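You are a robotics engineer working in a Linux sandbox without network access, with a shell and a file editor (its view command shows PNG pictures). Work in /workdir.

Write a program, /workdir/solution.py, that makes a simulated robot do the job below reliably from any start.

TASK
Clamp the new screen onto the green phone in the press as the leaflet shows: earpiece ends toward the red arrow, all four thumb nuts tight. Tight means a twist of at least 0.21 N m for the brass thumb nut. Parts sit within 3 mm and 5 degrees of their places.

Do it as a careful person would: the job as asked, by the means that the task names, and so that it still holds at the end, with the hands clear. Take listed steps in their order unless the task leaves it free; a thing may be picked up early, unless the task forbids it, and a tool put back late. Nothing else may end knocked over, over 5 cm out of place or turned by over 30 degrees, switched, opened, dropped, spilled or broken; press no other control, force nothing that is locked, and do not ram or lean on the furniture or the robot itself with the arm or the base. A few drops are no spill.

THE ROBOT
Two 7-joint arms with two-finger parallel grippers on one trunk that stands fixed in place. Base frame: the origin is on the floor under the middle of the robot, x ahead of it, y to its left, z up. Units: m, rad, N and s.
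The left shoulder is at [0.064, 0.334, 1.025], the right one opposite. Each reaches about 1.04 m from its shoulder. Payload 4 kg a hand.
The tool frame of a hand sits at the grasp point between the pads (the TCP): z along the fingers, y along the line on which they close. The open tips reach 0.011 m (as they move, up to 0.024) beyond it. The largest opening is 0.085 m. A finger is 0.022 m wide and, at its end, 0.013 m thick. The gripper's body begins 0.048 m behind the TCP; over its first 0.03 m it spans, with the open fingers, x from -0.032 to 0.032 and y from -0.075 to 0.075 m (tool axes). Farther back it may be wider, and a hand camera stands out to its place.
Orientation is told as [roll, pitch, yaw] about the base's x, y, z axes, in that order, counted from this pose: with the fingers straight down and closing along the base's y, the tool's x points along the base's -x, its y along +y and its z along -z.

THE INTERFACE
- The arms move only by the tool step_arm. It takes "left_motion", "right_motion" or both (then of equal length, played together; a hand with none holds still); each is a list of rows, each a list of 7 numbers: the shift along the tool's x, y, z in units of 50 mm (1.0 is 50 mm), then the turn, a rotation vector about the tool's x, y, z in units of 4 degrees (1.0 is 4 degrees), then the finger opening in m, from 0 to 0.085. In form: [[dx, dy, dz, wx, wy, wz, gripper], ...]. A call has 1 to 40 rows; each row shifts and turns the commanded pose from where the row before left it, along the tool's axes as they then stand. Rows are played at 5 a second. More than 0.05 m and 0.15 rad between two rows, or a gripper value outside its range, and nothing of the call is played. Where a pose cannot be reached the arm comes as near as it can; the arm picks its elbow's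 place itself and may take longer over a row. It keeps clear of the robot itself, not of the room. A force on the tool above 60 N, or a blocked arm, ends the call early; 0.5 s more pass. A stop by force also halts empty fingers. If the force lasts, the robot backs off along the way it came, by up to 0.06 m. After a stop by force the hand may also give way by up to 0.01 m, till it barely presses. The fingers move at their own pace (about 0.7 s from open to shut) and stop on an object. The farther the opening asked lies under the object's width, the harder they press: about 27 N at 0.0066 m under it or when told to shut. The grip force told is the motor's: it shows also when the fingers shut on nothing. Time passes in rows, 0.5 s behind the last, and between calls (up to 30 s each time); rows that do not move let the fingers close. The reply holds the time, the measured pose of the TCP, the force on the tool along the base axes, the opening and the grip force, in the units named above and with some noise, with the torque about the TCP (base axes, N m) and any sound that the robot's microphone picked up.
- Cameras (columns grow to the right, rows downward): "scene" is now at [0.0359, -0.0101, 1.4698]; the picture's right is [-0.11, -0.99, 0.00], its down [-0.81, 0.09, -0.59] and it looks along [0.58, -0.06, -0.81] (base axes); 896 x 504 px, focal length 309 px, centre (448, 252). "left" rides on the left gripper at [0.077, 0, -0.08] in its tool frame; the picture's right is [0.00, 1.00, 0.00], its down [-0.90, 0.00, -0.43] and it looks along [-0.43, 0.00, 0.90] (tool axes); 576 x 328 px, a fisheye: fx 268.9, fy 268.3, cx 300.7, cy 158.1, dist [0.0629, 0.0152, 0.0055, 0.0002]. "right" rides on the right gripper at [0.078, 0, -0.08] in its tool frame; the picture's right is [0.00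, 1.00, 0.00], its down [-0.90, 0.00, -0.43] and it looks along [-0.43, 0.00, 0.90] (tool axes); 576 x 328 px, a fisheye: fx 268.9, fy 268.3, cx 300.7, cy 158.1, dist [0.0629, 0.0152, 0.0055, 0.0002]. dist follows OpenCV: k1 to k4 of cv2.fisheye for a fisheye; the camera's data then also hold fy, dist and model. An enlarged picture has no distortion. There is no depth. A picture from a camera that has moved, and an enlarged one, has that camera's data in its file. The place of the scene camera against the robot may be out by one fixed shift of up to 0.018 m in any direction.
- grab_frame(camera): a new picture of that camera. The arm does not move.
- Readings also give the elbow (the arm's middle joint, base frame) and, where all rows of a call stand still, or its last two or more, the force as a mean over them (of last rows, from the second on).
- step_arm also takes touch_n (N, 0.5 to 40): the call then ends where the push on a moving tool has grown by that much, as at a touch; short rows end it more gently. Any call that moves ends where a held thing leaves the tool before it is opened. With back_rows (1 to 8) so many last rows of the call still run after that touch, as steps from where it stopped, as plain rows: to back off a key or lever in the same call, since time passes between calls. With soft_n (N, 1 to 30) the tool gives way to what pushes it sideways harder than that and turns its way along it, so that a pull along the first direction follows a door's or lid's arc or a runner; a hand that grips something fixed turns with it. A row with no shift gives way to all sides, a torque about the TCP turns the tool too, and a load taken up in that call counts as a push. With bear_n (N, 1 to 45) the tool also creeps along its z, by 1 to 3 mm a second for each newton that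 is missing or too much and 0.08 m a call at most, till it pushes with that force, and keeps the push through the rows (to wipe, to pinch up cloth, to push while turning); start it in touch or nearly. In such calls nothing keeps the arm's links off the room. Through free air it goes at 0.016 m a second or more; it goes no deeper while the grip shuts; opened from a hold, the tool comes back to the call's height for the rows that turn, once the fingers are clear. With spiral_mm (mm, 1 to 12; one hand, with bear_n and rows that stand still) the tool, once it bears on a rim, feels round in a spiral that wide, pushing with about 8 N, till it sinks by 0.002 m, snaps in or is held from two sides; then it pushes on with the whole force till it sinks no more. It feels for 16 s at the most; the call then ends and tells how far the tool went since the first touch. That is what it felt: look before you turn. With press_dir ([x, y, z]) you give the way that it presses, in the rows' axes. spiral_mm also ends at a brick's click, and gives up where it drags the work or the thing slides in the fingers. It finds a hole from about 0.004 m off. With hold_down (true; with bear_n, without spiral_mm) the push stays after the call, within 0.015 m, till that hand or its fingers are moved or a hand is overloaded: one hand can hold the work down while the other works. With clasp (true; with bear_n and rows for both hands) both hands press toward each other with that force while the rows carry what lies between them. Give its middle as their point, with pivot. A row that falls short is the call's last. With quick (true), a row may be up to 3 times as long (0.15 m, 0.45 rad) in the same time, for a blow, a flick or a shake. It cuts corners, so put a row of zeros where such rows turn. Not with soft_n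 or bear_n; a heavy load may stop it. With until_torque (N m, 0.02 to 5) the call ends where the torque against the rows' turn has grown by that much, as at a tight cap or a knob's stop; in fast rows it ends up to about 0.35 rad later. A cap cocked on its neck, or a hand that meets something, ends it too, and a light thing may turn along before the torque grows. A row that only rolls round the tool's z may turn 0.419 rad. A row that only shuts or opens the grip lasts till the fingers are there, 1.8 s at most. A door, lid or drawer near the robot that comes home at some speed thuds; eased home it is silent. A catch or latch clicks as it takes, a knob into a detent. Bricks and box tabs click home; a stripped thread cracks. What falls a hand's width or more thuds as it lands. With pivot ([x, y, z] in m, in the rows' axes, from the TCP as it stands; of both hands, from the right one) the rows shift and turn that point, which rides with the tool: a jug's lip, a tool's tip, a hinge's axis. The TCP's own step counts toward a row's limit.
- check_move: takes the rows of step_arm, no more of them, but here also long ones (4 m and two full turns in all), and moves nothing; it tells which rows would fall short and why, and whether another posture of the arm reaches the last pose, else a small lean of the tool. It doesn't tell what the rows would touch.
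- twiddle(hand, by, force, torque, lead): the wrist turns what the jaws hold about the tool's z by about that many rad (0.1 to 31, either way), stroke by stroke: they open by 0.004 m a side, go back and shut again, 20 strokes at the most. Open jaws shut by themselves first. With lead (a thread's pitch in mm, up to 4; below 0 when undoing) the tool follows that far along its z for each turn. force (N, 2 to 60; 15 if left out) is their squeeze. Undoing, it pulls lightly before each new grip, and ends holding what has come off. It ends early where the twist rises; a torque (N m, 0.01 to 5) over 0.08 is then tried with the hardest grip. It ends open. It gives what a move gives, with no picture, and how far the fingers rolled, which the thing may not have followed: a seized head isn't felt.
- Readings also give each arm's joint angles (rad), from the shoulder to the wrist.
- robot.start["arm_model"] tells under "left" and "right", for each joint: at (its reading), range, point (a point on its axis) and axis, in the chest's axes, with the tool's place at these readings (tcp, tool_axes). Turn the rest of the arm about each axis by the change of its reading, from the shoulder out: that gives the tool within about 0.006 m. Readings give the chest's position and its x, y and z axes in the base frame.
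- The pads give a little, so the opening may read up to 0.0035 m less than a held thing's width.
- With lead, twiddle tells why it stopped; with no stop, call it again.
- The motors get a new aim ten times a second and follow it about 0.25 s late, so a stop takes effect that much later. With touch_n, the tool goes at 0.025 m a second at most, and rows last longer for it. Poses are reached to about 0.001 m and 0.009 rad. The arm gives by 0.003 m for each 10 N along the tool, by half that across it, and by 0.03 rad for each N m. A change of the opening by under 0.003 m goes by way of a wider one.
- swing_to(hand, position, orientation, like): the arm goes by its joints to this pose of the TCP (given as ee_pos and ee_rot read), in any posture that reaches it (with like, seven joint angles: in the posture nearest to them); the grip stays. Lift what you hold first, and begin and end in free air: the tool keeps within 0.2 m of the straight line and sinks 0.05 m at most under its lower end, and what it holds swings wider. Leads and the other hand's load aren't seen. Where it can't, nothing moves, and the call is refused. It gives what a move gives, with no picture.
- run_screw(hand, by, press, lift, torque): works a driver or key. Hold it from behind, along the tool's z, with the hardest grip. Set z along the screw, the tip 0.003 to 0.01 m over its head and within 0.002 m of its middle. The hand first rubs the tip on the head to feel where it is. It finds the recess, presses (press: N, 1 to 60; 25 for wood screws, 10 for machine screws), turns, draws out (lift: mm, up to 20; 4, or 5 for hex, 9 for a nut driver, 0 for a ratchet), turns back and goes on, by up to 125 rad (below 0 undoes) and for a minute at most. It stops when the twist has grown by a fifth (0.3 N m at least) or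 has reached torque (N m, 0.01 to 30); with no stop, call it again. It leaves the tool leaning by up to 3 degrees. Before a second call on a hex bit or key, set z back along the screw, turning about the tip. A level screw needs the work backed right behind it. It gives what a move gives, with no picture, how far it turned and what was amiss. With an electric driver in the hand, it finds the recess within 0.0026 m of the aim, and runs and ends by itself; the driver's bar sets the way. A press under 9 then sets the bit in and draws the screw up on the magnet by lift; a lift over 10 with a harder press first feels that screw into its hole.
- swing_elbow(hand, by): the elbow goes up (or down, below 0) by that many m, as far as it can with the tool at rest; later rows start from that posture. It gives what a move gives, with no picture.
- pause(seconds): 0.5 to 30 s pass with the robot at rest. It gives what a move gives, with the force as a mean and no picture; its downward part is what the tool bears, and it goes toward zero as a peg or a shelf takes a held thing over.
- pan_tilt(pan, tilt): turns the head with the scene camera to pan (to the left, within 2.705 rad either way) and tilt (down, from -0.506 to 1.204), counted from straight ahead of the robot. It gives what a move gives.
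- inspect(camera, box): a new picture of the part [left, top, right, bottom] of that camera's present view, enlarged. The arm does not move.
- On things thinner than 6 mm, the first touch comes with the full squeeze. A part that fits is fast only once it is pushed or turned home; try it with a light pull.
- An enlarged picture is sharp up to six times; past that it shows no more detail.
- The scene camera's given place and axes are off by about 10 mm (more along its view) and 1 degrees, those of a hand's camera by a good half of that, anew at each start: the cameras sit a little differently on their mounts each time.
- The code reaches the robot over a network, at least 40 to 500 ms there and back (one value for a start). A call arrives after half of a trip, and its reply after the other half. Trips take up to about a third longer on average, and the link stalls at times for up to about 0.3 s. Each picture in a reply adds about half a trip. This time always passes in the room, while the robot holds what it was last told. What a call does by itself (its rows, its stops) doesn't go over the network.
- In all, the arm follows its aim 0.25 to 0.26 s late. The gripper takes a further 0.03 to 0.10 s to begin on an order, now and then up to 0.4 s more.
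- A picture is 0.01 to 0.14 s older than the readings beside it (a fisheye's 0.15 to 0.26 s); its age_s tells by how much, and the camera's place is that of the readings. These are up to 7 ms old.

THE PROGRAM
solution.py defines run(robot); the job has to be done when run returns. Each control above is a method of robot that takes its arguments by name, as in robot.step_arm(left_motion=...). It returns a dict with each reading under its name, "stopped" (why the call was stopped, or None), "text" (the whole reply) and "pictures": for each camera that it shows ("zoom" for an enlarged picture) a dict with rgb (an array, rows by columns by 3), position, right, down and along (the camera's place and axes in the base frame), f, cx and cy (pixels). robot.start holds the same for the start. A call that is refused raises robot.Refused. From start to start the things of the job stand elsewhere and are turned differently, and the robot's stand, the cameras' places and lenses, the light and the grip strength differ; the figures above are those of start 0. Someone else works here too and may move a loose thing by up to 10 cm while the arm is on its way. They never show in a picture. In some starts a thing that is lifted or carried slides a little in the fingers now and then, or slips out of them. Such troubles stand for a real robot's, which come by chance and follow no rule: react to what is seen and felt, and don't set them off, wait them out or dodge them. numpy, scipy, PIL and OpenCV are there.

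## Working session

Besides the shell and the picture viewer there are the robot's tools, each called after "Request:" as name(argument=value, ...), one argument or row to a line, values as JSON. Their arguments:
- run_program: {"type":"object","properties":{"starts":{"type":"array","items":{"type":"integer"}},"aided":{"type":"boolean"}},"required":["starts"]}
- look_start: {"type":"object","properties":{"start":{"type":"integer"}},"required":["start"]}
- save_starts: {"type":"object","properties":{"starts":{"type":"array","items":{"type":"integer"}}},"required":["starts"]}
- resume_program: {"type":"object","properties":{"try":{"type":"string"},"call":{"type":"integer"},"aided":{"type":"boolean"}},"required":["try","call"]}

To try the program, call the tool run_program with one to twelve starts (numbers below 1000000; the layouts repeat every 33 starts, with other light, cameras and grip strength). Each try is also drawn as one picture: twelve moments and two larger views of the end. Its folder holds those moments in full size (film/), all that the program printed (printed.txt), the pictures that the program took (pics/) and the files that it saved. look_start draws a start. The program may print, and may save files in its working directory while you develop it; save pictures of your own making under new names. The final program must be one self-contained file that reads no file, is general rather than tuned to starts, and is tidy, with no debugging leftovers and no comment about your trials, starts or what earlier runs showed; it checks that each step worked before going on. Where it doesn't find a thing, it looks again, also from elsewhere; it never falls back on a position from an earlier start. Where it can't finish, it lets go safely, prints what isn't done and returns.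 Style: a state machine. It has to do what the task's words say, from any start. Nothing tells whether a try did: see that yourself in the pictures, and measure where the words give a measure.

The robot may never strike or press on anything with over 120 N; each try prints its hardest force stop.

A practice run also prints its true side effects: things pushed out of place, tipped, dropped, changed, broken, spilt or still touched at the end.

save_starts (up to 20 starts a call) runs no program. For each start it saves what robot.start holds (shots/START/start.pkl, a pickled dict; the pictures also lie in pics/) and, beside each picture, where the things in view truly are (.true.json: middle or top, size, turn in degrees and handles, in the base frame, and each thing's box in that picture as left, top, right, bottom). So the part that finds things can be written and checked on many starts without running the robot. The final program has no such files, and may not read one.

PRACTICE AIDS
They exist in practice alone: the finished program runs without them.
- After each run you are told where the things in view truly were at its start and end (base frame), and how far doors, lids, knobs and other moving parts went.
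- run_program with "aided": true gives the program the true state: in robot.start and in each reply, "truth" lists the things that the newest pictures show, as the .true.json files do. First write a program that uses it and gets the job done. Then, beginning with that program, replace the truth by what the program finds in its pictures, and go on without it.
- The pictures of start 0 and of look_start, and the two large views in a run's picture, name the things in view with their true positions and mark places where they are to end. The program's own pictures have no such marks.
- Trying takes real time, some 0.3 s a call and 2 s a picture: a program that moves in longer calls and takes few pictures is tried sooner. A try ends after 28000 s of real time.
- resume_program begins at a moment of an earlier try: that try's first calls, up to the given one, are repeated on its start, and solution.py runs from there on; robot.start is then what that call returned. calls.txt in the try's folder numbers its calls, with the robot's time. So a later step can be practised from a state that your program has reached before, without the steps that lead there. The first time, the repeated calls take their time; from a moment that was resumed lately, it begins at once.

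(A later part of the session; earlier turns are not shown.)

```bash
cd /workdir/dev; cat 35_kinds.py 40_survey.py 45_bench.py
```

```text
# ---------------------------------------------------------------- the things of the job

def four(x, y):
    return [(x, y), (-x, -y), (x, -y), (-x, y)]


class Hold:
    """Where fingers take a part, in mm: its width there, how far off its middle they may be, the top of
    the faces that they press on, how high their tips should be, and the least of those faces that will do."""

    def __init__(self, width, offset, top, tips, least):
        self.width, self.offset, self.top, self.tips, self.least = np.array([width, offset, top, tips, least]) * MM


class Kind:
    """What one sort of thing is like, in its own frame: the origin under its middle, x along it, z up.

    blocks:  its shape, as boxes (x, y, half length, half width, top), the whole footprint first.
    patches: its looks from above, as (colour class, weight, x, y, half length, half width, rim);
             with a rim, the patch is the band of that width round the box.
    alike:   the turn, in degrees, after which it looks the same (0: it is round).
    hold:    how a loose one is gripped; lean: how far, in rad, it is apt to lie out of level.
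    sure:    the share of its outline that must be seen for a close look to count.
    """

    def __init__(self, name, blocks, patches, outlines, alike, hold=None, lean=1e-5, sure=0.65):
        self.name, self.outlines, self.alike = name, outlines, alike
        self.hold, self.lean, self.sure = hold, lean, sure
        self.blocks = np.array(blocks, float) * MM
        self.patches = [(colour, weight, *(np.array(box) * MM)) for colour, weight, *box in patches]
        self.half, self.height = self.blocks[0, 2:4], self.blocks[:, 4].max()
        self.slab = bool(hold and hold.offset)


PRESS_FLOOR = 12 * MM
STUDS = np.array(four(56, 48)) * MM
STUD_TOP = PRESS_FLOOR + 36.6 * MM

PRESS = Kind(
    "press",
    [(0, 0, 94, 65, 12)] + [(x, y, 7, 7, 32) for x, y in four(56, 48)] + [(x, y, 4, 4, 49) for x, y in four(56, 48)]
    + [(x, y, 3, 10, 27) for x, y in four(64, 26)] + [(x, y, 10, 3, 27) for x, y in four(57, 33)],
    [("dark", 0.4, 0, 0, 92, 63, 0), ("grey", 0.6, 0, 0, 92, 63, 0), ("red", 0.2, 78, 0, 5, 8, 0),
     ("grey", -0.7, 0, 0, 102, 73, 15)],
    [Outline(*rectangle(0.0945, 0.0656, PRESS_FLOOR, 0.008, spacing=0.008), "warm", -1, wall=PRESS_FLOOR),
     Outline(*circles(four(0.084, 0.055), 0.00323, PRESS_FLOOR + 0.001), "light", 1, fine=True),
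     Outline(*polygon([(0.0892, 0), (0.073, 0.01317), (0.073, -0.01317)], PRESS_FLOOR, 0.002), "red", 1, fine=True),
     Outline(*rectangle(0.0056, 0.0351, PRESS_FLOOR, 0.0015, (-0.08105, 0), 0.005), "light", 1, fine=True),
     Outline(*circles(STUDS, 0.007, PRESS_FLOOR + 0.020), "light", 1, fine=True),
     Outline(*circles(STUDS, 0.003, STUD_TOP, 8), "light", 1, fine=True)],
    alike=360)

RACK = Kind(
    "rack",
    [(0, 0, 148, 90, 3)] + [(x, y, 3.5, 23, 11) for x, y in four(34, 46) + four(114, 46)],
    [("blue", 1.3, 0, 0, 148, 90, 0), ("blue", -2.0, 0, 0, 150, 92, 20)],
    [Outline(*rectangle(0.1478, 0.0898, 0.003, 0.008, spacing=0.010), "blue", 1, wall=0.003)],
    alike=180)

PAD = Kind(
    "pad",
    [(0, 0, 60.5, 29.5, 5)],
    [("orange", 1.0, 0, 0, 58, 27, 0), ("orange", -0.6, 0, 0, 64, 33, 10)],
    [Outline(*rectangle(0.0605, 0.0295, 0.0047, 0.005), "red", 1, wall=0.0035)],
    alike=180, hold=Hold(59, 24, 4.7, -0.2, 2.6), lean=0.15)

PHONE = Kind(
    "phone",
    [(0, 0, 60.5, 29.5, 9)],
    [("pale", 0.4, 41, 0, 14, 24, 0), ("pale", 0.2, -47, 10, 9, 14, 0), ("pale", -0.4, -5, 0, 24, 17, 0),
     ("grey", 0.3, -5, 0, 28, 25, 0), ("orange", 0.15, -42, -13, 5, 6, 0), ("pale", -0.6, 0, 0, 64, 33, 10)],
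    [Outline(*rectangle(0.05843, 0.02745, 0.0078, 0.005, spacing=0.006), "light", 1),
     Outline(*rectangle(0.02894, 0.02116, 0.0077, 0.002, (-0.00486, 0)), "light", -1),
     Outline(*rectangle(0.0060, 0.0073, 0.0077, 0.0015, (-0.04224, -0.0132)), "warm", 1, fine=True),
     Outline(*circles([(0.05196, -0.0159)], 0.002, 0.0078, 8), "light", -1, fine=True)],
    alike=360, hold=Hold(59, 24, 9, 1.5, 3.5), lean=0.15)

SCREEN = Kind(
    "screen",
    [(0, 0, 58.8, 27.9, 3.2)],
    [("pale", 0.3, 52, 0, 6, 25, 0), ("pale", 0.3, -52, 0, 6, 25, 0), ("dark", 0.4, 0, 0, 42, 22, 0),
     ("grey", 0.2, 0, 0, 56, 26, 0), ("pale", -0.6, 0, 0, 62, 31, 10)],
    [Outline(*rectangle(0.05827, 0.02774, 0.0032, 0.005, spacing=0.006), "light", 1, wall=0.0003),
     Outline(*rectangle(0.04531, 0.02533, 0.0032, 0.002, (-0.0004, 0), 0.005), "light", -1),
     Outline(*rectangle(0.00132, 0.00775, 0.0032, 0.001, (0.05154, 0), 0.002), "light", -1, fine=True),
     Outline(*circles([(0.05154, -0.016)], 0.0016, 0.0032, 8), "light", -1, fine=True)],
    alike=360, hold=Hold(55.8, 24, 3.2, -0.5, 1.9), lean=0.15)

PLATE = Kind(
    "plate",
    [(0, 0, 70, 61, 7), (0, 0, 26, 9, 34)],
    [("dark", 0.6, 0, 0, 23, 6, 0), ("dark", -0.8, 0, 0, 36, 22, 12), ("glass", 0.5, 0, 0, 36, 22, 34),
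     ("glass", -0.3, 0, 0, 74, 65, 10)],
    [Outline(*rectangle(0.0701, 0.0611, 0.007, 0.004, spacing=0.006), "untinted", -1, wall=0.007),
     Outline(*rectangle(0.02577, 0.0088, 0.0317, 0.004, spacing=0.003), "light", -1, wall=0.024),
     Outline(*circles(STUDS, 0.0048, 0.0), "untinted", 1, wall=-0.007, fine=True)],
    alike=180, hold=Hold(17.5, 0, 32, 11, 12), lean=0.05, sure=0.42)

NUT = Kind(
    "nut",
    [(0, 0, 14, 14, 15)],
    [("brass", 1.1, 0, 0, 4, 4, 7), ("brass", -1.0, 0, 0, 19, 19, 7)],
    [Outline(*circles([(0, 0)], 0.0135, 0.0152, 40), "warm", 1, wall=0.010, rough=0.0005),
     Outline(*circles([(0, 0)], 0.0039, 0.0152, 20), "light", -1, fine=True)],
    alike=0, hold=Hold(27.5, 0, 15, 3, 6), lean=0.02)


class Thing:
    """One thing of some kind, where it was last seen."""

    def __init__(self, kind, pose):
        self.kind, self.outlines = kind, kind.outlines
        self.match, self.matches = 0.0, []
        self.covers = []
        self.inspected = False
        self.twist = 0.0
        self.expect(pose)

    def expect(self, pose, shift=0.05, lift=None, lean=None, yaw=0.3):
        """Starts the next fit from this pose, trusting it to about these amounts."""
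        self.pose = self.expected = pose
        lift = lift or (0.0003 + 0.06 * self.kind.lean)
        lean = lean or self.kind.lean
        self.doubt = np.array([shift, shift, lift, lean, lean, yaw if self.kind.alike else 1e-5])

    def pin(self):
        """Holds it where it is in the fits to come."""
        self.expected, self.doubt = self.pose, FIXED

    def footprint(self, z=0.0, margin=0.0, spacing=0.01):
        """Points all over it at this height of its own."""
        x, y = (np.linspace(-h - margin, h + margin, 2 + int(2 * h / spacing)) for h in self.kind.half)
        return self.pose.to_outer(corners(x, y, [z]))

    def offset_from(self, place):
        """The step from the place to it, leaving out turns after which it looks the same."""
        period = self.kind.alike or 1e-6
        alike = period * np.round(wrap(self.pose.yaw - place.yaw) / period)
        return Pose(place.p, place.R @ turn("z", alike)).step_to(self.pose)

    def hull(self, margin=0.0):
        x, y = ((-h - margin, h + margin) for h in self.kind.half)
        return self.pose.to_outer(corners(x, y, (0, self.kind.height)))

# ---------------------------------------------------------------- finding things on the bench

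class Chart:
    """A level grid over the bench."""
    LOW, HIGH = np.array([0.20, -0.80]), np.array([1.05, 0.40])

    def __init__(self, cell):
        self.cell = cell
        self.x, self.y = (np.arange(low, high, cell) for low, high in zip(self.LOW, self.HIGH))
        self.shape = len(self.x), len(self.y)

    def points(self, z):
        return corners(self.x, self.y, [z]).reshape(*self.shape, 3)

    def index(self, points):
        cells = np.round((np.asarray(points)[..., :2] - self.LOW) / self.cell).astype(int)
        return np.clip(cells[..., 0], 0, self.shape[0] - 1), np.clip(cells[..., 1], 0, self.shape[1] - 1)

    def region(self, points):
        mask = np.zeros(self.shape, np.uint8)
        cells = (points[:, 1::-1] - self.LOW[::-1]) / self.cell
        cv2.fillConvexPoly(mask, cv2.convexHull(np.round(16 * cells).astype(np.int32)), 1, shift=4)
        return mask > 0


COARSE, FINE = Chart(2.5 * MM), Chart(1 * MM)


def ramp(values, none, full):
    return np.clip((values - none) / (full - none), 0, 1)


def balance(view, level):
    """Sets the camera's gains by the bench, the commonest strong warm colour in the picture."""
    view.eye.gain = np.ones(3)
    colours, seen = view.from_above(COARSE.points(level))
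    colours = colours[seen & (colours.min(axis=2) > 15)]
    tints = np.log(colours[:, [0, 2]] / colours[:, 1:2])
    counts, reds, blues = np.histogram2d(*tints.T, bins=80, range=[(-0.8, 0.8), (-1.1, 0.5)])
    counts = cv2.GaussianBlur(counts, (0, 0), 1.0)
    peaks = np.argwhere((counts == cv2.dilate(counts, np.ones((5, 5)))) & (counts > 0.25 * counts.max()))
    red, blue = min(peaks, key=lambda peak: peak[1] - 0.3 * peak[0])
    bench = np.abs(tints - (reds[red] + 0.01, blues[blue] + 0.01)).max(axis=1) < 0.04
    view.eye.gain = BENCH_COLOUR / np.median(colours[bench], axis=0)


def colour_classes(views, level):
    """Maps of how much each spot of the bench looks orange, blue, brass and so on."""
    maps, seen = [], []
    for view in views:
        colours, shown = view.from_above(COARSE.points(level + 6 * MM))
        logs = np.log((cv2.blur(colours, (2, 2), anchor=(0, 0)) + 4) / (BENCH_COLOUR + 4)).astype(np.float32)
        red, blue, light = logs[..., 0] - logs[..., 1], logs[..., 2] - logs[..., 1], logs[..., 1]
        grey = ramp(blue, 0.12, 0.24) * ramp(red, -0.5, -0.35) * ramp(red, 0.25, 0.1)
        maps.append({
            "orange": ramp(red, 0.12, 0.26) * ramp(blue, 0.05, -0.1),
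            "blue": ramp(red, -0.3, -0.5) * ramp(blue, 0.2, 0.4),
            "red": ramp(red, 0.3, 0.5) * ramp(blue, -0.1, 0.1),
            "brass": ramp(blue, -0.15, -0.45) * ramp(red, 0.6, 0.45),
            "glass": ramp(blue, 0.04, 0.11) * ramp(red, -0.45, -0.3) * ramp(light, -0.7, -0.5),
            "grey": grey,
            "pale": grey * ramp(light, -0.1, 0.15),
            "dark": grey * ramp(light, -0.1, -0.35),
            "bench": ramp(np.hypot(red, blue), 0.14, 0.09) * ramp(light, -0.9, -0.7),
            "light": light,
        })
        seen.append(shown)
    classes = {"seen": np.any(seen, axis=0)}
    for name in maps[0]:
        layers = np.array([layer[name] for layer in maps]) * seen
        mean = layers.sum(axis=0) / np.maximum(np.sum(seen, axis=0), 1)
        classes[name] = (layers.max(axis=0) if name in ("brass", "bench") else mean).astype(np.float32)
    return classes


def likely_places(kind, classes, level, count):
    """The best few (likeness, pose) for this kind of thing."""
    reach = int(np.hypot(*kind.half) / COARSE.cell) + 12
    offsets = corners(*[np.arange(-reach, reach + 1) * COARSE.cell] * 2, [0]).reshape(2 * reach + 1, -1, 3)
    yaws = np.arange(0, max(kind.alike, 1), 7.5)
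    likeness = np.zeros((len(yaws), *COARSE.shape), np.float32)
    for layer, yaw in zip(likeness, yaws):
        inner, kernels = offsets @ turn("z", yaw), {}
        for colour, weight, x, y, half_x, half_y, rim in kind.patches:
            beyond = np.maximum(np.abs(inner[..., 0] - x) - half_x, np.abs(inner[..., 1] - y) - half_y)
            patch = ramp(beyond - rim, 1 * MM, -1 * MM) - (rim > 0) * ramp(beyond, 1 * MM, -1 * MM)
            kernels[colour] = kernels.get(colour, 0) + weight * patch / patch.sum()
        for colour, kernel in kernels.items():
            layer += cv2.filter2D(classes[colour], -1, kernel.astype(np.float32), borderType=cv2.BORDER_CONSTANT)
    best, places = likeness.max(axis=0), []
    for _ in range(count):
        i, j = np.unravel_index(best.argmax(), best.shape)
        pose = Pose([COARSE.x[i], COARSE.y[j], level], turn("z", yaws[likeness[:, i, j].argmax()]))
        places.append((float(best[i, j]), pose))
        cv2.circle(best, (int(j), int(i)), int(1.5 * kind.half[1] / COARSE.cell), -1.0, -1)
    return places


def identify(kind, pose, views):
    """The thing of this kind near this pose, lying whichever way round suits the pictures best."""
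    views = [view for view in views if view.shows(Thing(kind, pose).footprint()).mean() > 0.7]
    tries = []
    for yaw in (0, 180) if kind.alike == 360 else (0,):
        thing = Thing(kind, Pose(pose.p, pose.R @ turn("z", yaw)))
        if views:
            fit([thing], views, np.array([8, 8, 6, 6, 4, 4, 3, 3, 2, 2]) * MM, loose_views=False)
        tries.append(thing)
    return max(tries, key=lambda thing: thing.match)


def fixture_in(view, kind, near):
    """The press or the rack as one picture alone shows it, with the camera where it is now believed to sit."""
    fixture = Thing(kind, near)
    search(fixture, view, 35 * MM, lifts=np.arange(-24, 25, 4) * MM, yaws=(-2, -1, 0, 1, 2))
    fixture.expect(fixture.pose, lift=0.02, lean=0.02)
    fit([fixture], [view], CLOSE_FIT[2:], loose_views=False)
    return fixture


def calibrate(fixture, views):
    """Finds the camera's mount, and the fixture as far as it is in doubt, from several pictures of it."""
    eye = views[0].eye
    sightings = [(view, fixture_in(view, fixture.kind, fixture.pose)) for view in views]
    sightings = [(view.tool, view.camera.inverse() @ seen.pose) for view, seen in sightings if seen.match > 0.5]
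    if len(sightings) < 2:
        return False

    def misfit(x):
        mount, pose = LENS.nudged(x[:6]), fixture.expected.nudged(x[6:] * fixture.doubt)
        gaps = [pose.step_to(tool @ mount @ seen) / ([MM] * 3 + [0.01] * 3) for tool, seen in sightings]
        return np.concatenate([*gaps, x[:6] / MOUNT_DOUBT, x[6:]])

    x = least_squares(misfit, np.zeros(12), loss="soft_l1").x
    eye.mount, fixture.pose = LENS.nudged(x[:6]), fixture.expected.nudged(x[6:] * fixture.doubt)
    fit([fixture], views, np.array([3, 2, 2, 1.5, 1, 1, 1]) * MM, loose_mount=True)
    return np.sum(fixture.matches > 0.55) >= max(2, len(views) - 1)

# ---------------------------------------------------------------- what is known of the bench

LEAFLET_ORDER = [PAD, PHONE, SCREEN, PAD, PLATE, NUT, NUT, NUT, NUT]
RISE = {PAD: 5 * MM, PHONE: 7 * MM, SCREEN: 3.2 * MM, PLATE: 7 * MM}    # from a part's seat to the next one's
LEAFLET_SLOPE = 2.5         # a leaflet leans back at least this much: rise over run
NUT_SEAT = PRESS_FLOOR + sum(RISE[kind] for kind in LEAFLET_ORDER if kind is not NUT)


class Relief:
    """The heights of all that stands on the bench, for testing where a hand can be."""

    def __init__(self, bench, without=()):
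        self.heights = (bench.level + bench.clutter).astype(np.float32)
        for thing in bench.things():
            if not any(thing is other for other in without):
                for x, y, half_x, half_y, top in thing.kind.blocks:
                    self.add_face(thing.pose.to_outer(corners((x - half_x, x + half_x), (y - half_y, y + half_y), [top])),
                                  thing.pose.R[:, 2])
        self.widened = {}

    def add_face(self, face, normal):
        i, j = np.nonzero(FINE.region(face))
        z = face[0, 2] - ((FINE.x[i] - face[0, 0]) * normal[0] + (FINE.y[j] - face[0, 1]) * normal[1]) / normal[2]
        self.heights[i, j] = np.maximum(self.heights[i, j], z)

    def under(self, points):
        return self.heights[FINE.index(points)]

    def depth(self, points, margin=1):
        """How deep the deepest of these points lies in things made `margin` mm wider (below 0: how clear)."""
        if margin not in self.widened:
            disc = cv2.getStructuringElement(cv2.MORPH_ELLIPSE, (2 * margin + 1, 2 * margin + 1))
            self.widened[margin] = cv2.dilate(self.heights, disc)
        return np.max(self.widened[margin][FINE.index(points)] - points[..., 2], axis=-1)

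    def flat_spots(self, half_x, half_y):
        """The middles of all level patches of this size."""
        window = np.ones((2 * int(half_x / FINE.cell) + 1, 2 * int(half_y / FINE.cell) + 1))
        top, bottom = cv2.dilate(self.heights, window), cv2.erode(self.heights, window)
        i, j = 5 * np.array(np.nonzero(((top - bottom < 0.5 * MM) & (top > 0.0) & (top < 2.0))[::5, ::5]))
        return np.c_[FINE.x[i], FINE.y[j], top[i, j]]


class Bench:
    """The press, the rack, the loose parts, those already put in, and all else that is in the way."""

    def __init__(self, press):
        self.press, self.rack = press, None
        self.loose, self.stack = [], []
        self.wall = -np.inf
        self.margin = 1         # mm that the fingers keep from other things; more after a grasp has failed
        self.tried = []         # where the finger tips have been set to slide a part
        self.clutter = np.zeros(FINE.shape)

    @property
    def level(self):
        return self.press.pose.p[2]

    def things(self):
        return [self.press, *filter(None, [self.rack]), *self.stack, *self.loose]

    def seat(self):
        """Where the next part of the leaflet belongs; for a nut, where it meets its stud."""
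        kind = LEAFLET_ORDER[len(self.stack)]
        if kind is SCREEN:
            return self.stack[-1].pose @ Pose(RISE[PHONE] * UP)
        if kind is NUT:
            return self.press.pose @ Pose([*STUDS[sum(part.kind is NUT for part in self.stack)], STUD_TOP])
        return self.press.pose @ Pose((PRESS_FLOOR + sum(RISE[part.kind] for part in self.stack)) * UP)

    def is_seat(self, pose):
        return np.linalg.norm(pose.p - self.seat().p) < MM

    def settle(self, part):
        """Sets the part right down on what is under it, which tells its height better than a picture does."""
        sunk = Relief(self, without=[part]).depth(part.footprint(margin=-1 * MM, spacing=0.002), 0)
        part.pose = part.pose.shifted(sunk * (abs(sunk) < 3 * MM) * UP)

    def in_the_way(self, part):
        """The loose parts that lie on this one, or where it and the fingers are to go."""
        room = {PLATE: (0.073, 0.063), NUT: (0.0, 0.0)}.get(part.kind, (0.066, 0.048))

        def overlaps(other, pose, half):
            return np.any(np.all(np.abs(pose.to_inner(other.footprint(spacing=0.004))[:, :2]) < half, axis=1))

        return [other for other in self.loose if other is not part and (
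            overlaps(other, self.press.pose, room)
            or overlaps(other, part.pose, part.kind.half - 3 * MM) and other.pose.p[2] > part.pose.p[2])]

    def survey(self, views):
        classes = colour_classes(views, self.level)
        if not self.rack:
            likeness, pose = likely_places(RACK, classes, self.level, 1)[0]
            self.rack = identify(RACK, pose, views) if likeness > 0.5 else None
        self.loose, self.clutter = [], np.zeros(FINE.shape)
        wanted = LEAFLET_ORDER[len(self.stack):]
        self.loose = [thing for kind in dict.fromkeys(wanted)
                      for thing in self.find(kind, wanted.count(kind), classes, views)]
        self.chart_clutter(classes)
        for part in self.loose:
            self.settle(part)

    def find(self, kind, count, classes, views):
        relief, found = Relief(self), []
        for likeness, pose in likely_places(kind, classes, self.level, LEAFLET_ORDER.count(kind) + 3):
            if likeness < 0.5 or sum(score > 1.3 for score, _ in found) >= count:
                break
            pose.p[2] = np.median(relief.under(Thing(kind, pose).footprint())) + 0.02 * kind.lean
            thing = identify(kind, pose, views)
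            known = [other for other in self.stack + [other for _, other in found] if other.kind is kind]
            if all(np.linalg.norm(thing.pose.p - other.pose.p) > 0.012 for other in known):
                found.append((0.5 * likeness + thing.match, thing))
        return [thing for score, thing in sorted(found, key=lambda pair: -pair[0]) if score > 1.05][:count]

    def chart_clutter(self, classes):
        """Finds the side wall, the bench's near edge, the leaflets at the back and whatever else lies about."""
        row, column = COARSE.index(self.press.pose.p)
        across = np.median(classes["light"][row - 50:row + 70], axis=0)
        crease = cv2.blur(across[None], (17, 1))[0] - across
        seen = cv2.erode(classes["seen"][row].astype(np.uint8)[None], np.ones((1, 21)))[0]
        crease = (crease * seen)[:column - 45]
        self.wall = COARSE.y[crease.argmax()] if crease.max() > 0.08 else -np.inf
        bare = classes["bench"] * ramp(classes["light"], -0.5, -0.2)
        along = bare[:row - 35, COARSE.y > self.wall].mean(axis=1)
        edge = COARSE.x[2 + np.argmax(along[4:] - along[:-4])]

        odd = classes["bench"] < 0.3
        odd[(COARSE.x < edge + 0.01)[:, None] | (COARSE.y < self.wall + 0.02)] = False
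        for thing in self.things():
            odd[COARSE.region(thing.hull(margin=0.008 + 0.2 * thing.kind.height))] = False
        odd = cv2.morphologyEx(odd.astype(np.uint8), cv2.MORPH_OPEN, np.ones((6, 6)))
        behind = (COARSE.x - COARSE.x[row])[:, None] * classes["seen"] * odd
        labels = cv2.connectedComponents((behind > 0.12).astype(np.uint8))[1]
        leaflets = np.logical_or.accumulate(np.isin(labels, labels[behind > 0.26]), axis=0)
        heights = np.minimum(0.025 * (odd | leaflets) + LEAFLET_SLOPE * COARSE.cell * leaflets.cumsum(axis=0), 0.28)
        self.clutter = heights[COARSE.index(FINE.points(0))]
        self.clutter[FINE.x < edge] = -2.0
        self.clutter[:, FINE.y < self.wall] = 2.0
```

```bash
cd /workdir/dev; cat 50_arm.py 55_plan.py
```

```text
# ---------------------------------------------------------------- the arms

UPPER_ARM, FOREARM, HAND_LENGTH = 0.4208, 0.3144, 0.3095
WIDE = 0.085
ELBOW_ROOM = 0.10


class Setback(Exception):
    """A step did not work out."""


def require(condition, complaint):
    if not condition:
        raise Setback(complaint)


def facing(yaw, pitch=0.0, roll=0.0):
    """Tool axes: fingers down and the camera behind them (toward the robot) at yaw 0."""
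    return turn("z", yaw) @ turn("y", pitch) @ turn("x", roll) @ DOWNWARD


class Chain:
    """The joints of one arm, for choosing postures with the elbow up."""

    def __init__(self, model, chest):
        self.at = np.array(model["at"])
        self.points = np.array(model["point"]) + chest
        self.axes = unit(np.array(model["axis"], float))
        self.limits = np.array(model["range"])
        self.tool = Pose(np.array(model["tcp"]) + chest, np.array(model["tool_axes"]).T)
        self.shoulder = np.r_[self.points[0, :2], self.points[1, 2]]

    def forward(self, angles):
        frame, points, axes = Pose(), [], []
        turns = spin(self.axes * (angles - self.at)[:, None])
        for point, axis, R in zip(self.points, self.axes, turns):
            points.append(frame.to_outer(point))
            axes.append(frame.R @ axis)
            frame = frame @ Pose(point - R @ point, R)
        return frame @ self.tool, np.array(points), np.array(axes)

    def solve(self, goal, seed, swivel):
        angles = np.array(seed, float)
        for _ in range(60):
            tool, points, axes = self.forward(angles)
            error = np.r_[tool.step_to(goal), swivel - angles[2]]
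            if np.abs(error).max() < 5e-4:
                return angles
            jacobian = np.vstack([np.cross(axes, tool.p - points).T, axes.T, np.eye(7)[2]])
            step = jacobian.T @ np.linalg.solve(jacobian @ jacobian.T + 1e-4 * np.eye(7), error)
            angles += step * min(1.0, 0.5 / np.abs(step).max())
        return None

    def stretch(self, p, R):
        """The share of the arm's full length that these tool poses take."""
        return np.linalg.norm(p - HAND_LENGTH * R[..., 2] - self.shoulder, axis=-1) / (UPPER_ARM + FOREARM)

    def posture(self, goals, wall=-np.inf):
        """Joint angles for the first goal from which the others follow, the elbow off the wall; or None."""
        toward = goals[0].p - self.shoulder
        seed = [np.arctan2(toward[1], toward[0]) * self.axes[0, 2], 0.6, 0, 1.3, 0, 1.2, 0]
        for swivel in (0.0, 0.35, -0.35, 0.7, -0.7):
            path = [self.solve(goals[0], seed, swivel)]
            if path[0] is None:
                return None
            path[0][6] = np.radians(wrap(np.degrees(path[0][6])))
            for goal in goals[1:]:
                if path[-1] is not None:
                    path.append(self.solve(goal, path[-1], swivel))
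            if (path[-1] is not None and self.forward(path[0])[1][3, 1] > wall + ELBOW_ROOM
                    and np.all((path > self.limits[:, 0] + 0.1) & (path < self.limits[:, 1] - 0.1))):
                return path[0]
        return None


class Arm:
    """One arm, its gripper and its camera. It keeps track of the commanded pose."""

    def __init__(self, robot, name):
        self.robot, self.name = robot, name
        self.reply = robot.start
        self.chain = Chain(robot.start["arm_model"][name], np.array(robot.start["chest position"]))
        self.lens = robot.start["pictures"][name]
        self.eye = Eye()
        self.aim = self.measured
        self.opening = WIDE

    def reading(self, what):
        return self.reply[f"{self.name}_{what}"]

    @property
    def measured(self):
        return Pose(self.reading("ee_pos"), Rotation.from_euler("xyz", self.reading("ee_rot")).as_matrix() @ DOWNWARD)

    @property
    def joints(self):
        return np.array(self.reading("joint angles"))

    @property
    def width(self):
        return self.reading("gripper_width")

    def rows(self, start, goal, pace):
        step = start.step_to(goal)
        count = int(max(1, np.ceil(np.linalg.norm(step[:3]) / pace), np.ceil(np.linalg.norm(step[3:]) / 0.12)))
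        rows = []
        for i in range(count):
            R = start.nudged(step * i / count).R
            rows.append([*(R.T @ step[:3] / count / 0.05), *(np.degrees(R.T @ step[3:] / count) / 4), self.opening])
        return rows

    def play(self, rows, **options):
        rows = [[float(value) for value in row] for row in rows]
        for first in range(0, len(rows), 40):
            self.reply = self.robot.step_arm(**{f"{self.name}_motion": rows[first:first + 40]}, **options)
            if self.reply["stopped"]:
                return False
        return True

    def still(self, count):
        return [[0, 0, 0, 0, 0, 0, self.opening]] * count

    def move(self, *goals, pace=0.04, rest=1, **options):
        """Straight lines through the goals. Tells whether the last one was reached."""
        lines = list(zip([self.aim, *goals], goals))
        rows = [row for start, goal in lines for row in self.rows(start, goal, pace)]
        arrived = self.play(rows + self.still(rest), **options) and "out of reach" not in self.reply["text"]
        self.aim = goals[-1] if arrived else self.stopped_on(lines)
        return arrived

    def stopped_on(self, lines):
        """The commanded pose after a stop: it lies on the lines, as far along as the tool got."""
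        lever = np.array([1, 1, 1, 0.1, 0.1, 0.1])
        aim, least = self.measured, 4 * MM
        for start, goal in lines:
            line, gone = start.step_to(goal) * lever, start.step_to(self.measured) * lever
            along = line * np.clip(gone @ line / max(line @ line, 1e-12), 0, 1)
            if np.linalg.norm(gone - along) <= least:
                aim, least = start.nudged(along / lever), np.linalg.norm(gone - along)
        return aim

    def bear(self, *goals, force):
        """Goes through the goals while pressing straight down."""
        self.move(*goals, pace=0.003, bear_n=force, press_dir=(self.aim.R.T @ -UP).tolist())
        self.aim = self.aim.shifted((self.measured.p[2] - self.aim.p[2]) * UP)

    def twiddle(self, by, lead, torque):
        """Screws down what lies between the fingers. Tells the twist at which it stopped (0: it did not)."""
        self.reply = self.robot.twiddle(hand=self.name, by=float(by), lead=lead / MM, torque=torque)
        self.aim, self.opening = self.measured, min(self.width, WIDE)
        why = self.reply["stopped"] or ""
        told = re.search(r"about (\d+\.\d+) N m", why)
        return torque if "torque asked for" in why else float(told.group(1)) if told else 0.0

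    def swing(self, goal, like=None):
        """Goes to the goal by the joints. Tells whether the arm can."""
        like = self.chain.posture([goal]) if like is None else like
        if like is None:
            return False
        angles = Rotation.from_matrix(goal.R @ DOWNWARD).as_euler("xyz")
        try:
            self.reply = self.robot.swing_to(hand=self.name, position=goal.p.tolist(),
                                             orientation=angles.tolist(), like=like.tolist())
        except self.robot.Refused:
            return False
        self.aim = self.measured if self.reply["stopped"] else goal
        require(not self.reply["stopped"], self.reply["stopped"])
        return True

    def grip(self, opening):
        self.opening = opening
        self.play(self.still(1))

    def look(self, points):
        """An enlarged picture that takes in these points."""
        inner = (self.aim @ self.eye.mount).to_inner(points)
        across = np.hypot(inner[:, 0], inner[:, 1])
        angle = np.arctan2(across, inner[:, 2])
        bent = angle * np.polyval([*self.lens["dist"][::-1], 1.0], angle ** 2)
        pixels = inner[:, :2] * (self.lens["f"] * bent / np.maximum(across, 1e-9))[:, None]
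        pixels += (self.lens["cx"], self.lens["cy"])
        height, width = self.lens["rgb"].shape[:2]
        low = np.clip(pixels.min(0), 0, (width - 40, height - 40))
        high = np.clip(pixels.max(0), low + 40, (width, height))
        return self.enlarge([*low, *high])

    def enlarge(self, box):
        picture = self.robot.inspect(camera=self.name, box=[int(v) for v in box])["pictures"]["zoom"]
        axes = Rotation.from_matrix(np.array([picture["right"], picture["down"], picture["along"]]).T).as_matrix()
        by_camera = Pose(picture["position"], axes) @ LENS.inverse()
        tool = by_camera.nudged(by_camera.step_to(self.measured) / 2)
        tool = tool.shifted(0.4 * (self.aim.p - tool.p))
        return View(picture, tool, self.eye, self.width)


def viewpoint(target, distance, R, below=0.0):
    """The tool pose with axes R whose camera has the target this far ahead (and `below` rad down)."""
    camera = R @ LENS.R
    place = np.array(target) - distance * (camera @ (0, np.sin(below), np.cos(below)))
    return Pose(place - R @ LENS.p, R)


# ---------------------------------------------------------------- choosing grasps and ways

CRUISE = 0.068          # finger tips and loads travel this high over the bench, above the studs
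GIVE = 1.0 * MM         # finger tips may be aimed this far into what a part lies on
ROOMY = 10              # mm that the rest of the hand keeps from things
FULL_STRETCH = 0.988
SHUT = 0.004            # the opening for looking, feeling and sliding
RUN_UP = 3 * MM         # pushing fingers come down this far behind a part
LEANS = (0, 12, -12, 25, -25)


def finger_points(opening):
    """Points on the outside of the two fingers' ends, in the tool frame, for one or many openings."""
    side = np.vstack([corners(np.linspace(-11, 11, 5), (0, 4, 8, 12), [0])]
                     + [corners(np.linspace(-half, half, 5), [thick], [-back])
                        for back, half, thick in ((8, 11, 13), (20, 12, 15), (31, 14, 17))]) * MM
    opening = np.asarray(opening)[..., None]
    side = side + np.stack([0 * opening, opening / 2, tip_reach(opening)], axis=-1)
    return np.concatenate([side, side * (1, -1, 1)], axis=-2)


def hand_points():
    """Points on the knuckles, the gripper's body, the camera and the wrist, in the tool frame."""
    knuckles = corners((-16, 0, 16), (-62, -45, 45, 62), [-24])
    body = corners((-26, -9, 9, 26), np.linspace(-68, 68, 8), [-46])
    camera = corners((45, 62, 79, 96), (-20, 0, 20), (-62, -105))
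    wrist = [circles([(0, 0)], radius, z, 12)[0] for radius, z in ((36, -90), (44, -150), (46, -230), (50, -330))]
    return np.vstack([knuckles, body, camera, *wrist]) * MM


HAND = hand_points()


def carried(p, R, points):
    """Points given in many frames at once, in the base frame."""
    return p[:, None] + points @ R.transpose(0, 2, 1)


def over(pose, lowest, height):
    """The pose lifted straight up till a point now at `lowest` is at `height`."""
    return pose.shifted(max(height - lowest, 0.02) * UP)


class Grasp:
    """A way to get a part to a goal: the arm, its tool in the part's frame and the opening to come down with.

    The part is carried and let go in the pose `release`; or it is only pushed, or drawn under the finger tips.
    """

    def __init__(self, manner, arm, tool, opening, goal, release=None, cost=0.0):
        self.manner, self.arm, self.tool, self.opening = manner, arm, tool, opening
        self.goal, self.release, self.cost = goal, release, cost

    def at(self, pose):
        return pose @ self.tool

    def hover(self, pose, level):
        tool = self.at(pose)
        return over(tool, tool.to_outer(finger_points(self.opening))[:, 2].min(), level + CRUISE)


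def square_to(closing, upward):
    """The way out from between fingers that close along these lines, as near to `upward` as may be."""
    return unit(upward - closing * (closing @ upward)[..., None])


def ways_to_hold(part, relief, margin):
    """All tool poses in the part's frame in which the fingers get enough of it, with their openings and costs.

    A slab that lies canted may be taken with the hand more upright than itself, so that a finger reaches its low edge.
    """
    kind, hold = part.kind, part.kind.hold
    cant = np.degrees(np.arctan2(part.pose.R[2, 1], part.pose.R[2, 2]))
    options = np.array(np.meshgrid(
        (0, 180) if kind.alike else np.arange(0, 360, 15),
        (0, -10, 10, -18, 18) if kind.slab else [0],
        (0, -6, 6, -12, 12, -18, 18, -25, 25, -32, 32),
        np.unique(np.round([-3, 3, *np.linspace(0, -cant, 5)])) if kind.slab else (0, -6, 6, -12, 12),
        np.unique(np.linspace(-hold.offset, hold.offset, 7)),
        (2 * MM, 3.5 * MM) if kind.slab else (3 * MM, 6 * MM))).reshape(6, -1)
    yaw, skew, pitch, roll, offset, gap = options
    angles = np.c_[yaw + skew, np.where(yaw == 180, -roll, roll), pitch]
    R = Rotation.from_euler("ZXY", angles, degrees=True).as_matrix() @ DOWNWARD
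    first_touch = hold.width / np.cos(np.radians(skew)) + 0.022 * np.tan(np.radians(np.abs(skew)))
    opening, out = first_touch + 2 * gap, square_to(R[:, :, 1], UP)
    middle = (hold.top + hold.tips) / 2
    sunk = middle - hold.tips - 0.011 * np.abs(R[:, 2, 0]) + hold.width / 2 * np.abs(R[:, 2, 1])
    p = np.c_[offset, 0 * offset, middle + 0 * offset] - out * (sunk / out[:, 2])[:, None]
    p -= tip_reach(hold.width) * R[:, :, 2]

    world_R = part.pose.R @ R
    fingers = np.concatenate([finger_points(opening), finger_points(np.full_like(opening, hold.width))], axis=1)
    fingers = carried(part.pose.to_outer(p), world_R, fingers)
    held_up = np.maximum(relief.depth(fingers, margin), 0)
    cramped = ramp(relief.depth(fingers, margin + 2) - held_up, 1 * MM, 5 * MM)
    p += out * np.maximum(held_up - GIVE, 0)[:, None]
    bite = hold.top - hold.tips - held_up - tip_reach(hold.width) + tip_reach(first_touch)
    free = relief.depth(carried(part.pose.to_outer(p), world_R, HAND), ROOMY) < -4 * MM

    fussy = 4 if kind is SCREEN else 1
    cost = (16 * ramp(bite, hold.top - max(hold.tips, 0), 0) ** 2 + 0.5 * fussy * (pitch / 15) ** 2
            + 0.1 * np.abs(roll) + fussy * (skew / 8) ** 2 + 0.5 * (offset / 0.02) ** 2
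            + 0.5 * (gap == gap.min()) + 1.5 * cramped)
    good = free & (bite >= hold.least)
    return p[good], R[good], opening[good], cost[good]


def half_turn(tool, about):
    """Tool poses along half a turn clockwise round the upright through a point."""
    return [Pose(about, turn("z", -angle)) @ tool.shifted(-about) for angle in range(0, 181, 6)]


def on_stud(kind, goal, level):
    return kind is NUT and goal.p[2] > level + NUT_SEAT


def onward(kind, tool, goal, level):
    """The tool poses that follow on one another once a part is over its goal."""
    return half_turn(tool, goal.p)[::15] if on_stud(kind, goal, level) else [tool]


def plan_grasp(arms, part, goals, bench, worst=np.inf, without=()):
    """The best grasp that takes the part to one of the goals, given as (pose, extra cost); or None."""
    relief = Relief(bench, without=[part, *without])
    if relief.depth(part.footprint(part.kind.blocks[0, 4], margin=-3 * MM) + 1.5 * MM * UP) > 0:
        return None
    p, R, opening, cost = ways_to_hold(part, relief, bench.margin)
    fingers, choices = finger_points(opening), []
    cant = np.arctan(R[:, 2, 1] / R[:, 1, 1]) if part.kind.slab else np.zeros(len(p))

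    def unease(arm, world_p, world_R):
        stretch = arm.chain.stretch(world_p + 0.05 * UP, world_R)
        return np.where(stretch < FULL_STRETCH, ramp(stretch, 0.96, 1.0) + 0.1 * (1 - world_R[:, 0, 0]), np.inf)

    for goal, extra in goals:
        tipped = cant * (not bench.is_seat(goal))      # it is set down on its low edge, with the fingers level
        release_R = goal.R @ spin(np.outer(-tipped, (1, 0, 0)))
        release_p = goal.p + np.outer(part.kind.half[1] * np.abs(np.sin(tipped)), UP)
        world_p, world_R = carried(release_p, release_R, p[:, None])[:, 0], release_R @ R
        fits = ((cost < worst) & (np.abs(cant - tipped) < 0.06)
                & (relief.depth(carried(world_p, world_R, fingers)) < 4 * MM)
                & (relief.depth(carried(world_p, world_R, HAND), ROOMY) < -4 * MM))
        if on_stud(part.kind, goal, bench.level):
            fits &= R[:, 2, 2] < -0.9999
        for arm in arms:
            other_hand = (arm.name == "left") * (1 if extra or part.kind in (PAD, PHONE) else 6)
            total = np.where(fits, cost + extra + other_hand + unease(arm, world_p, world_R)
                             + unease(arm, part.pose.to_outer(p), part.pose.R @ R), np.inf)
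            choices += [Grasp("carry", arm, Pose(p[i], R[i]), opening[i], goal, Pose(release_p[i], release_R[i]), total[i])
                        for i in np.argsort(total)[:12] if np.isfinite(total[i])]
    for grasp in sorted(choices, key=lambda grasp: grasp.cost):
        paths = ([grasp.hover(part.pose, bench.level), grasp.at(part.pose)],
                 [grasp.hover(grasp.release, bench.level), *onward(part.kind, grasp.at(grasp.release), grasp.goal, bench.level)])
        if all(grasp.arm.chain.posture(path, bench.wall) is not None for path in paths):
            return grasp
    return None


def pushes(part, shift, relief):
    """Tool poses with shut fingers just behind the part, from which they can push it along."""
    ahead, top = unit(shift), part.kind.blocks[0, 4]
    rear = ((part.footprint() - part.pose.p) @ ahead).min() - RUN_UP
    heading = np.degrees(np.arctan2(ahead[1], ahead[0]))
    for pitch in LEANS:
        for aside in np.array([0, -8, 8, -16, 16]) * MM:
            for yaw in (0, 180, 90, 270):
                R = facing(heading + yaw, pitch)
                tips = finger_points(SHUT) @ R.T
                front = (tips[tips[:, 2] < tips[:, 2].min() + 0.015] @ ahead).max()
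                p = part.pose.p + (rear - front) * ahead + aside * np.cross(UP, ahead)
                swept = tips + p + np.linspace(0, shift + RUN_UP * ahead, 25)[:, None]
                p = p + max(relief.depth(swept).max(), part.pose.p[2] - (tips + p)[:, 2].min() - 0.01) * UP
                met = part.pose.to_inner(tips + p + (RUN_UP + 3 * MM) * ahead)
                if np.any(np.all(np.abs(met[:, :2]) < part.kind.half, axis=1) & (met[:, 2] < top - 2 * MM)):
                    yield Pose(p, R)


def drags(part):
    """Tool poses with the finger tips on the middle of the part's top."""
    top = min(part.kind.height, part.kind.hold.top)
    for pitch in LEANS:
        for yaw in (0, 180, 90, 270, 45, 135, 225, 315):
            R = facing(yaw, pitch)
            yield part.pose @ Pose((top + 0.011 * abs(R[2, 0])) * UP - tip_reach(SHUT) * R[:, 2], R)


def plan_slide(manner, arms, part, shift, bench, tried=()):
    """A way to push or draw the part along by this level shift that does not begin at a place tried; or None."""
    relief, goal = Relief(bench, without=[part]), part.pose.shifted(shift)
    for arm in arms:
        for tool in pushes(part, shift, relief) if manner == "push" else drags(part):
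            slide = Grasp(manner, arm, part.pose.inverse() @ tool, SHUT, goal)
            path = [slide.hover(part.pose, bench.level), tool, slide.at(goal)]
            tips = tool.to_outer(tip_reach(SHUT) * UP)
            if (all(np.linalg.norm(tips - place) > 0.012 for place in tried)
                    and all(relief.depth(pose.to_outer(HAND), ROOMY) < -4 * MM
                            and relief.depth(pose.to_outer(finger_points(SHUT))) < GIVE for pose in path)
                    and arm.chain.posture(path, bench.wall) is not None):
                return slide
    return None


def plan_making_room(arms, part, goals, bench, worst):
    """The shortest slide after which the part can be gripped (with no `worst`: any slide at all); or None."""
    relief = Relief(bench, without=[part])
    underside = part.footprint(margin=-2 * MM, spacing=0.003)
    for distance in (0.015, 0.03, 0.055, 0.08):
        for angle in range(0, 360, 45):
            shift = distance * turn("z", part.pose.yaw + angle)[:, 0]
            swept = np.vstack([underside + share * shift for share in np.linspace(0, 1, 9)])
            moved = Thing(part.kind, part.pose.shifted(shift))
            if (relief.depth(swept) < max(relief.depth(underside), 0) + 1.5 * MM
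                    and relief.under(moved.footprint()).min() > bench.level - MM
                    and (not worst or plan_grasp(arms, moved, goals, bench, worst, without=[part]))):
                for manner in ("push", "drag"):
                    slide = plan_slide(manner, arms, part, shift, bench, bench.tried)
                    if slide:
                        return slide
    return None


def spare_places(part, bench):
    """A few level places near the press where the part may be put down and easily taken again."""
    relief, press = Relief(bench, without=[part]), bench.press.pose
    half_x, half_y = part.kind.half
    places = []
    for yaw, room in ((0, (half_x + 0.01, half_y + 0.018)), (90, (half_y + 0.018, half_x + 0.01))):
        places += [Pose(p, turn("z", yaw)) for p in relief.flat_spots(*room) if p[2] < bench.level + 5 * MM]
    if bench.rack and part.kind.slab:
        slots = [bench.rack.pose @ Pose([x, y, RACK.height]) for x, y in four(0.074, 0.046)]
        places += [slot for slot in slots if relief.depth(Thing(part.kind, slot).footprint(margin=0.012, spacing=0.005)) < MM]
    chosen = []
    for place in sorted(places, key=lambda place: np.linalg.norm(place.p - press.p + (0.05, 0, 0))):
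        if len(chosen) < 4 and all(np.linalg.norm(place.p - other.p) > 0.05 for other in chosen + [part.pose]):
            chosen.append(place)
    return [(Pose(place.p, place.R @ turn("z", yaw)), 3 + 4 * np.linalg.norm(place.p - press.p))
            for place in chosen for yaw in (0, 180)]


def way_is_clear(arm, postures, load, relief, wall):
    """Whether the hand, its load and the elbow clear everything while the joints turn from posture to posture."""
    fine = np.vstack([finger_points(arm.opening), load])
    for first, last in zip(postures, postures[1:]):
        depths = []
        for share in np.linspace(0, 1, 25):
            tool, joints, _ = arm.chain.forward(first + share * (last - first))
            depths.append(max(relief.depth(tool.to_outer(np.vstack([HAND, fine])), ROOMY),
                              wall + ELBOW_ROOM - 0.03 - joints[3, 1]))
        leaving, arriving = np.minimum.accumulate(depths), np.minimum.accumulate(depths[::-1])[::-1]
        if np.any(depths > np.maximum(np.maximum(leaving, np.minimum(arriving, 0)) + 1.5 * MM, -0.012)):
            return False
    return True
```

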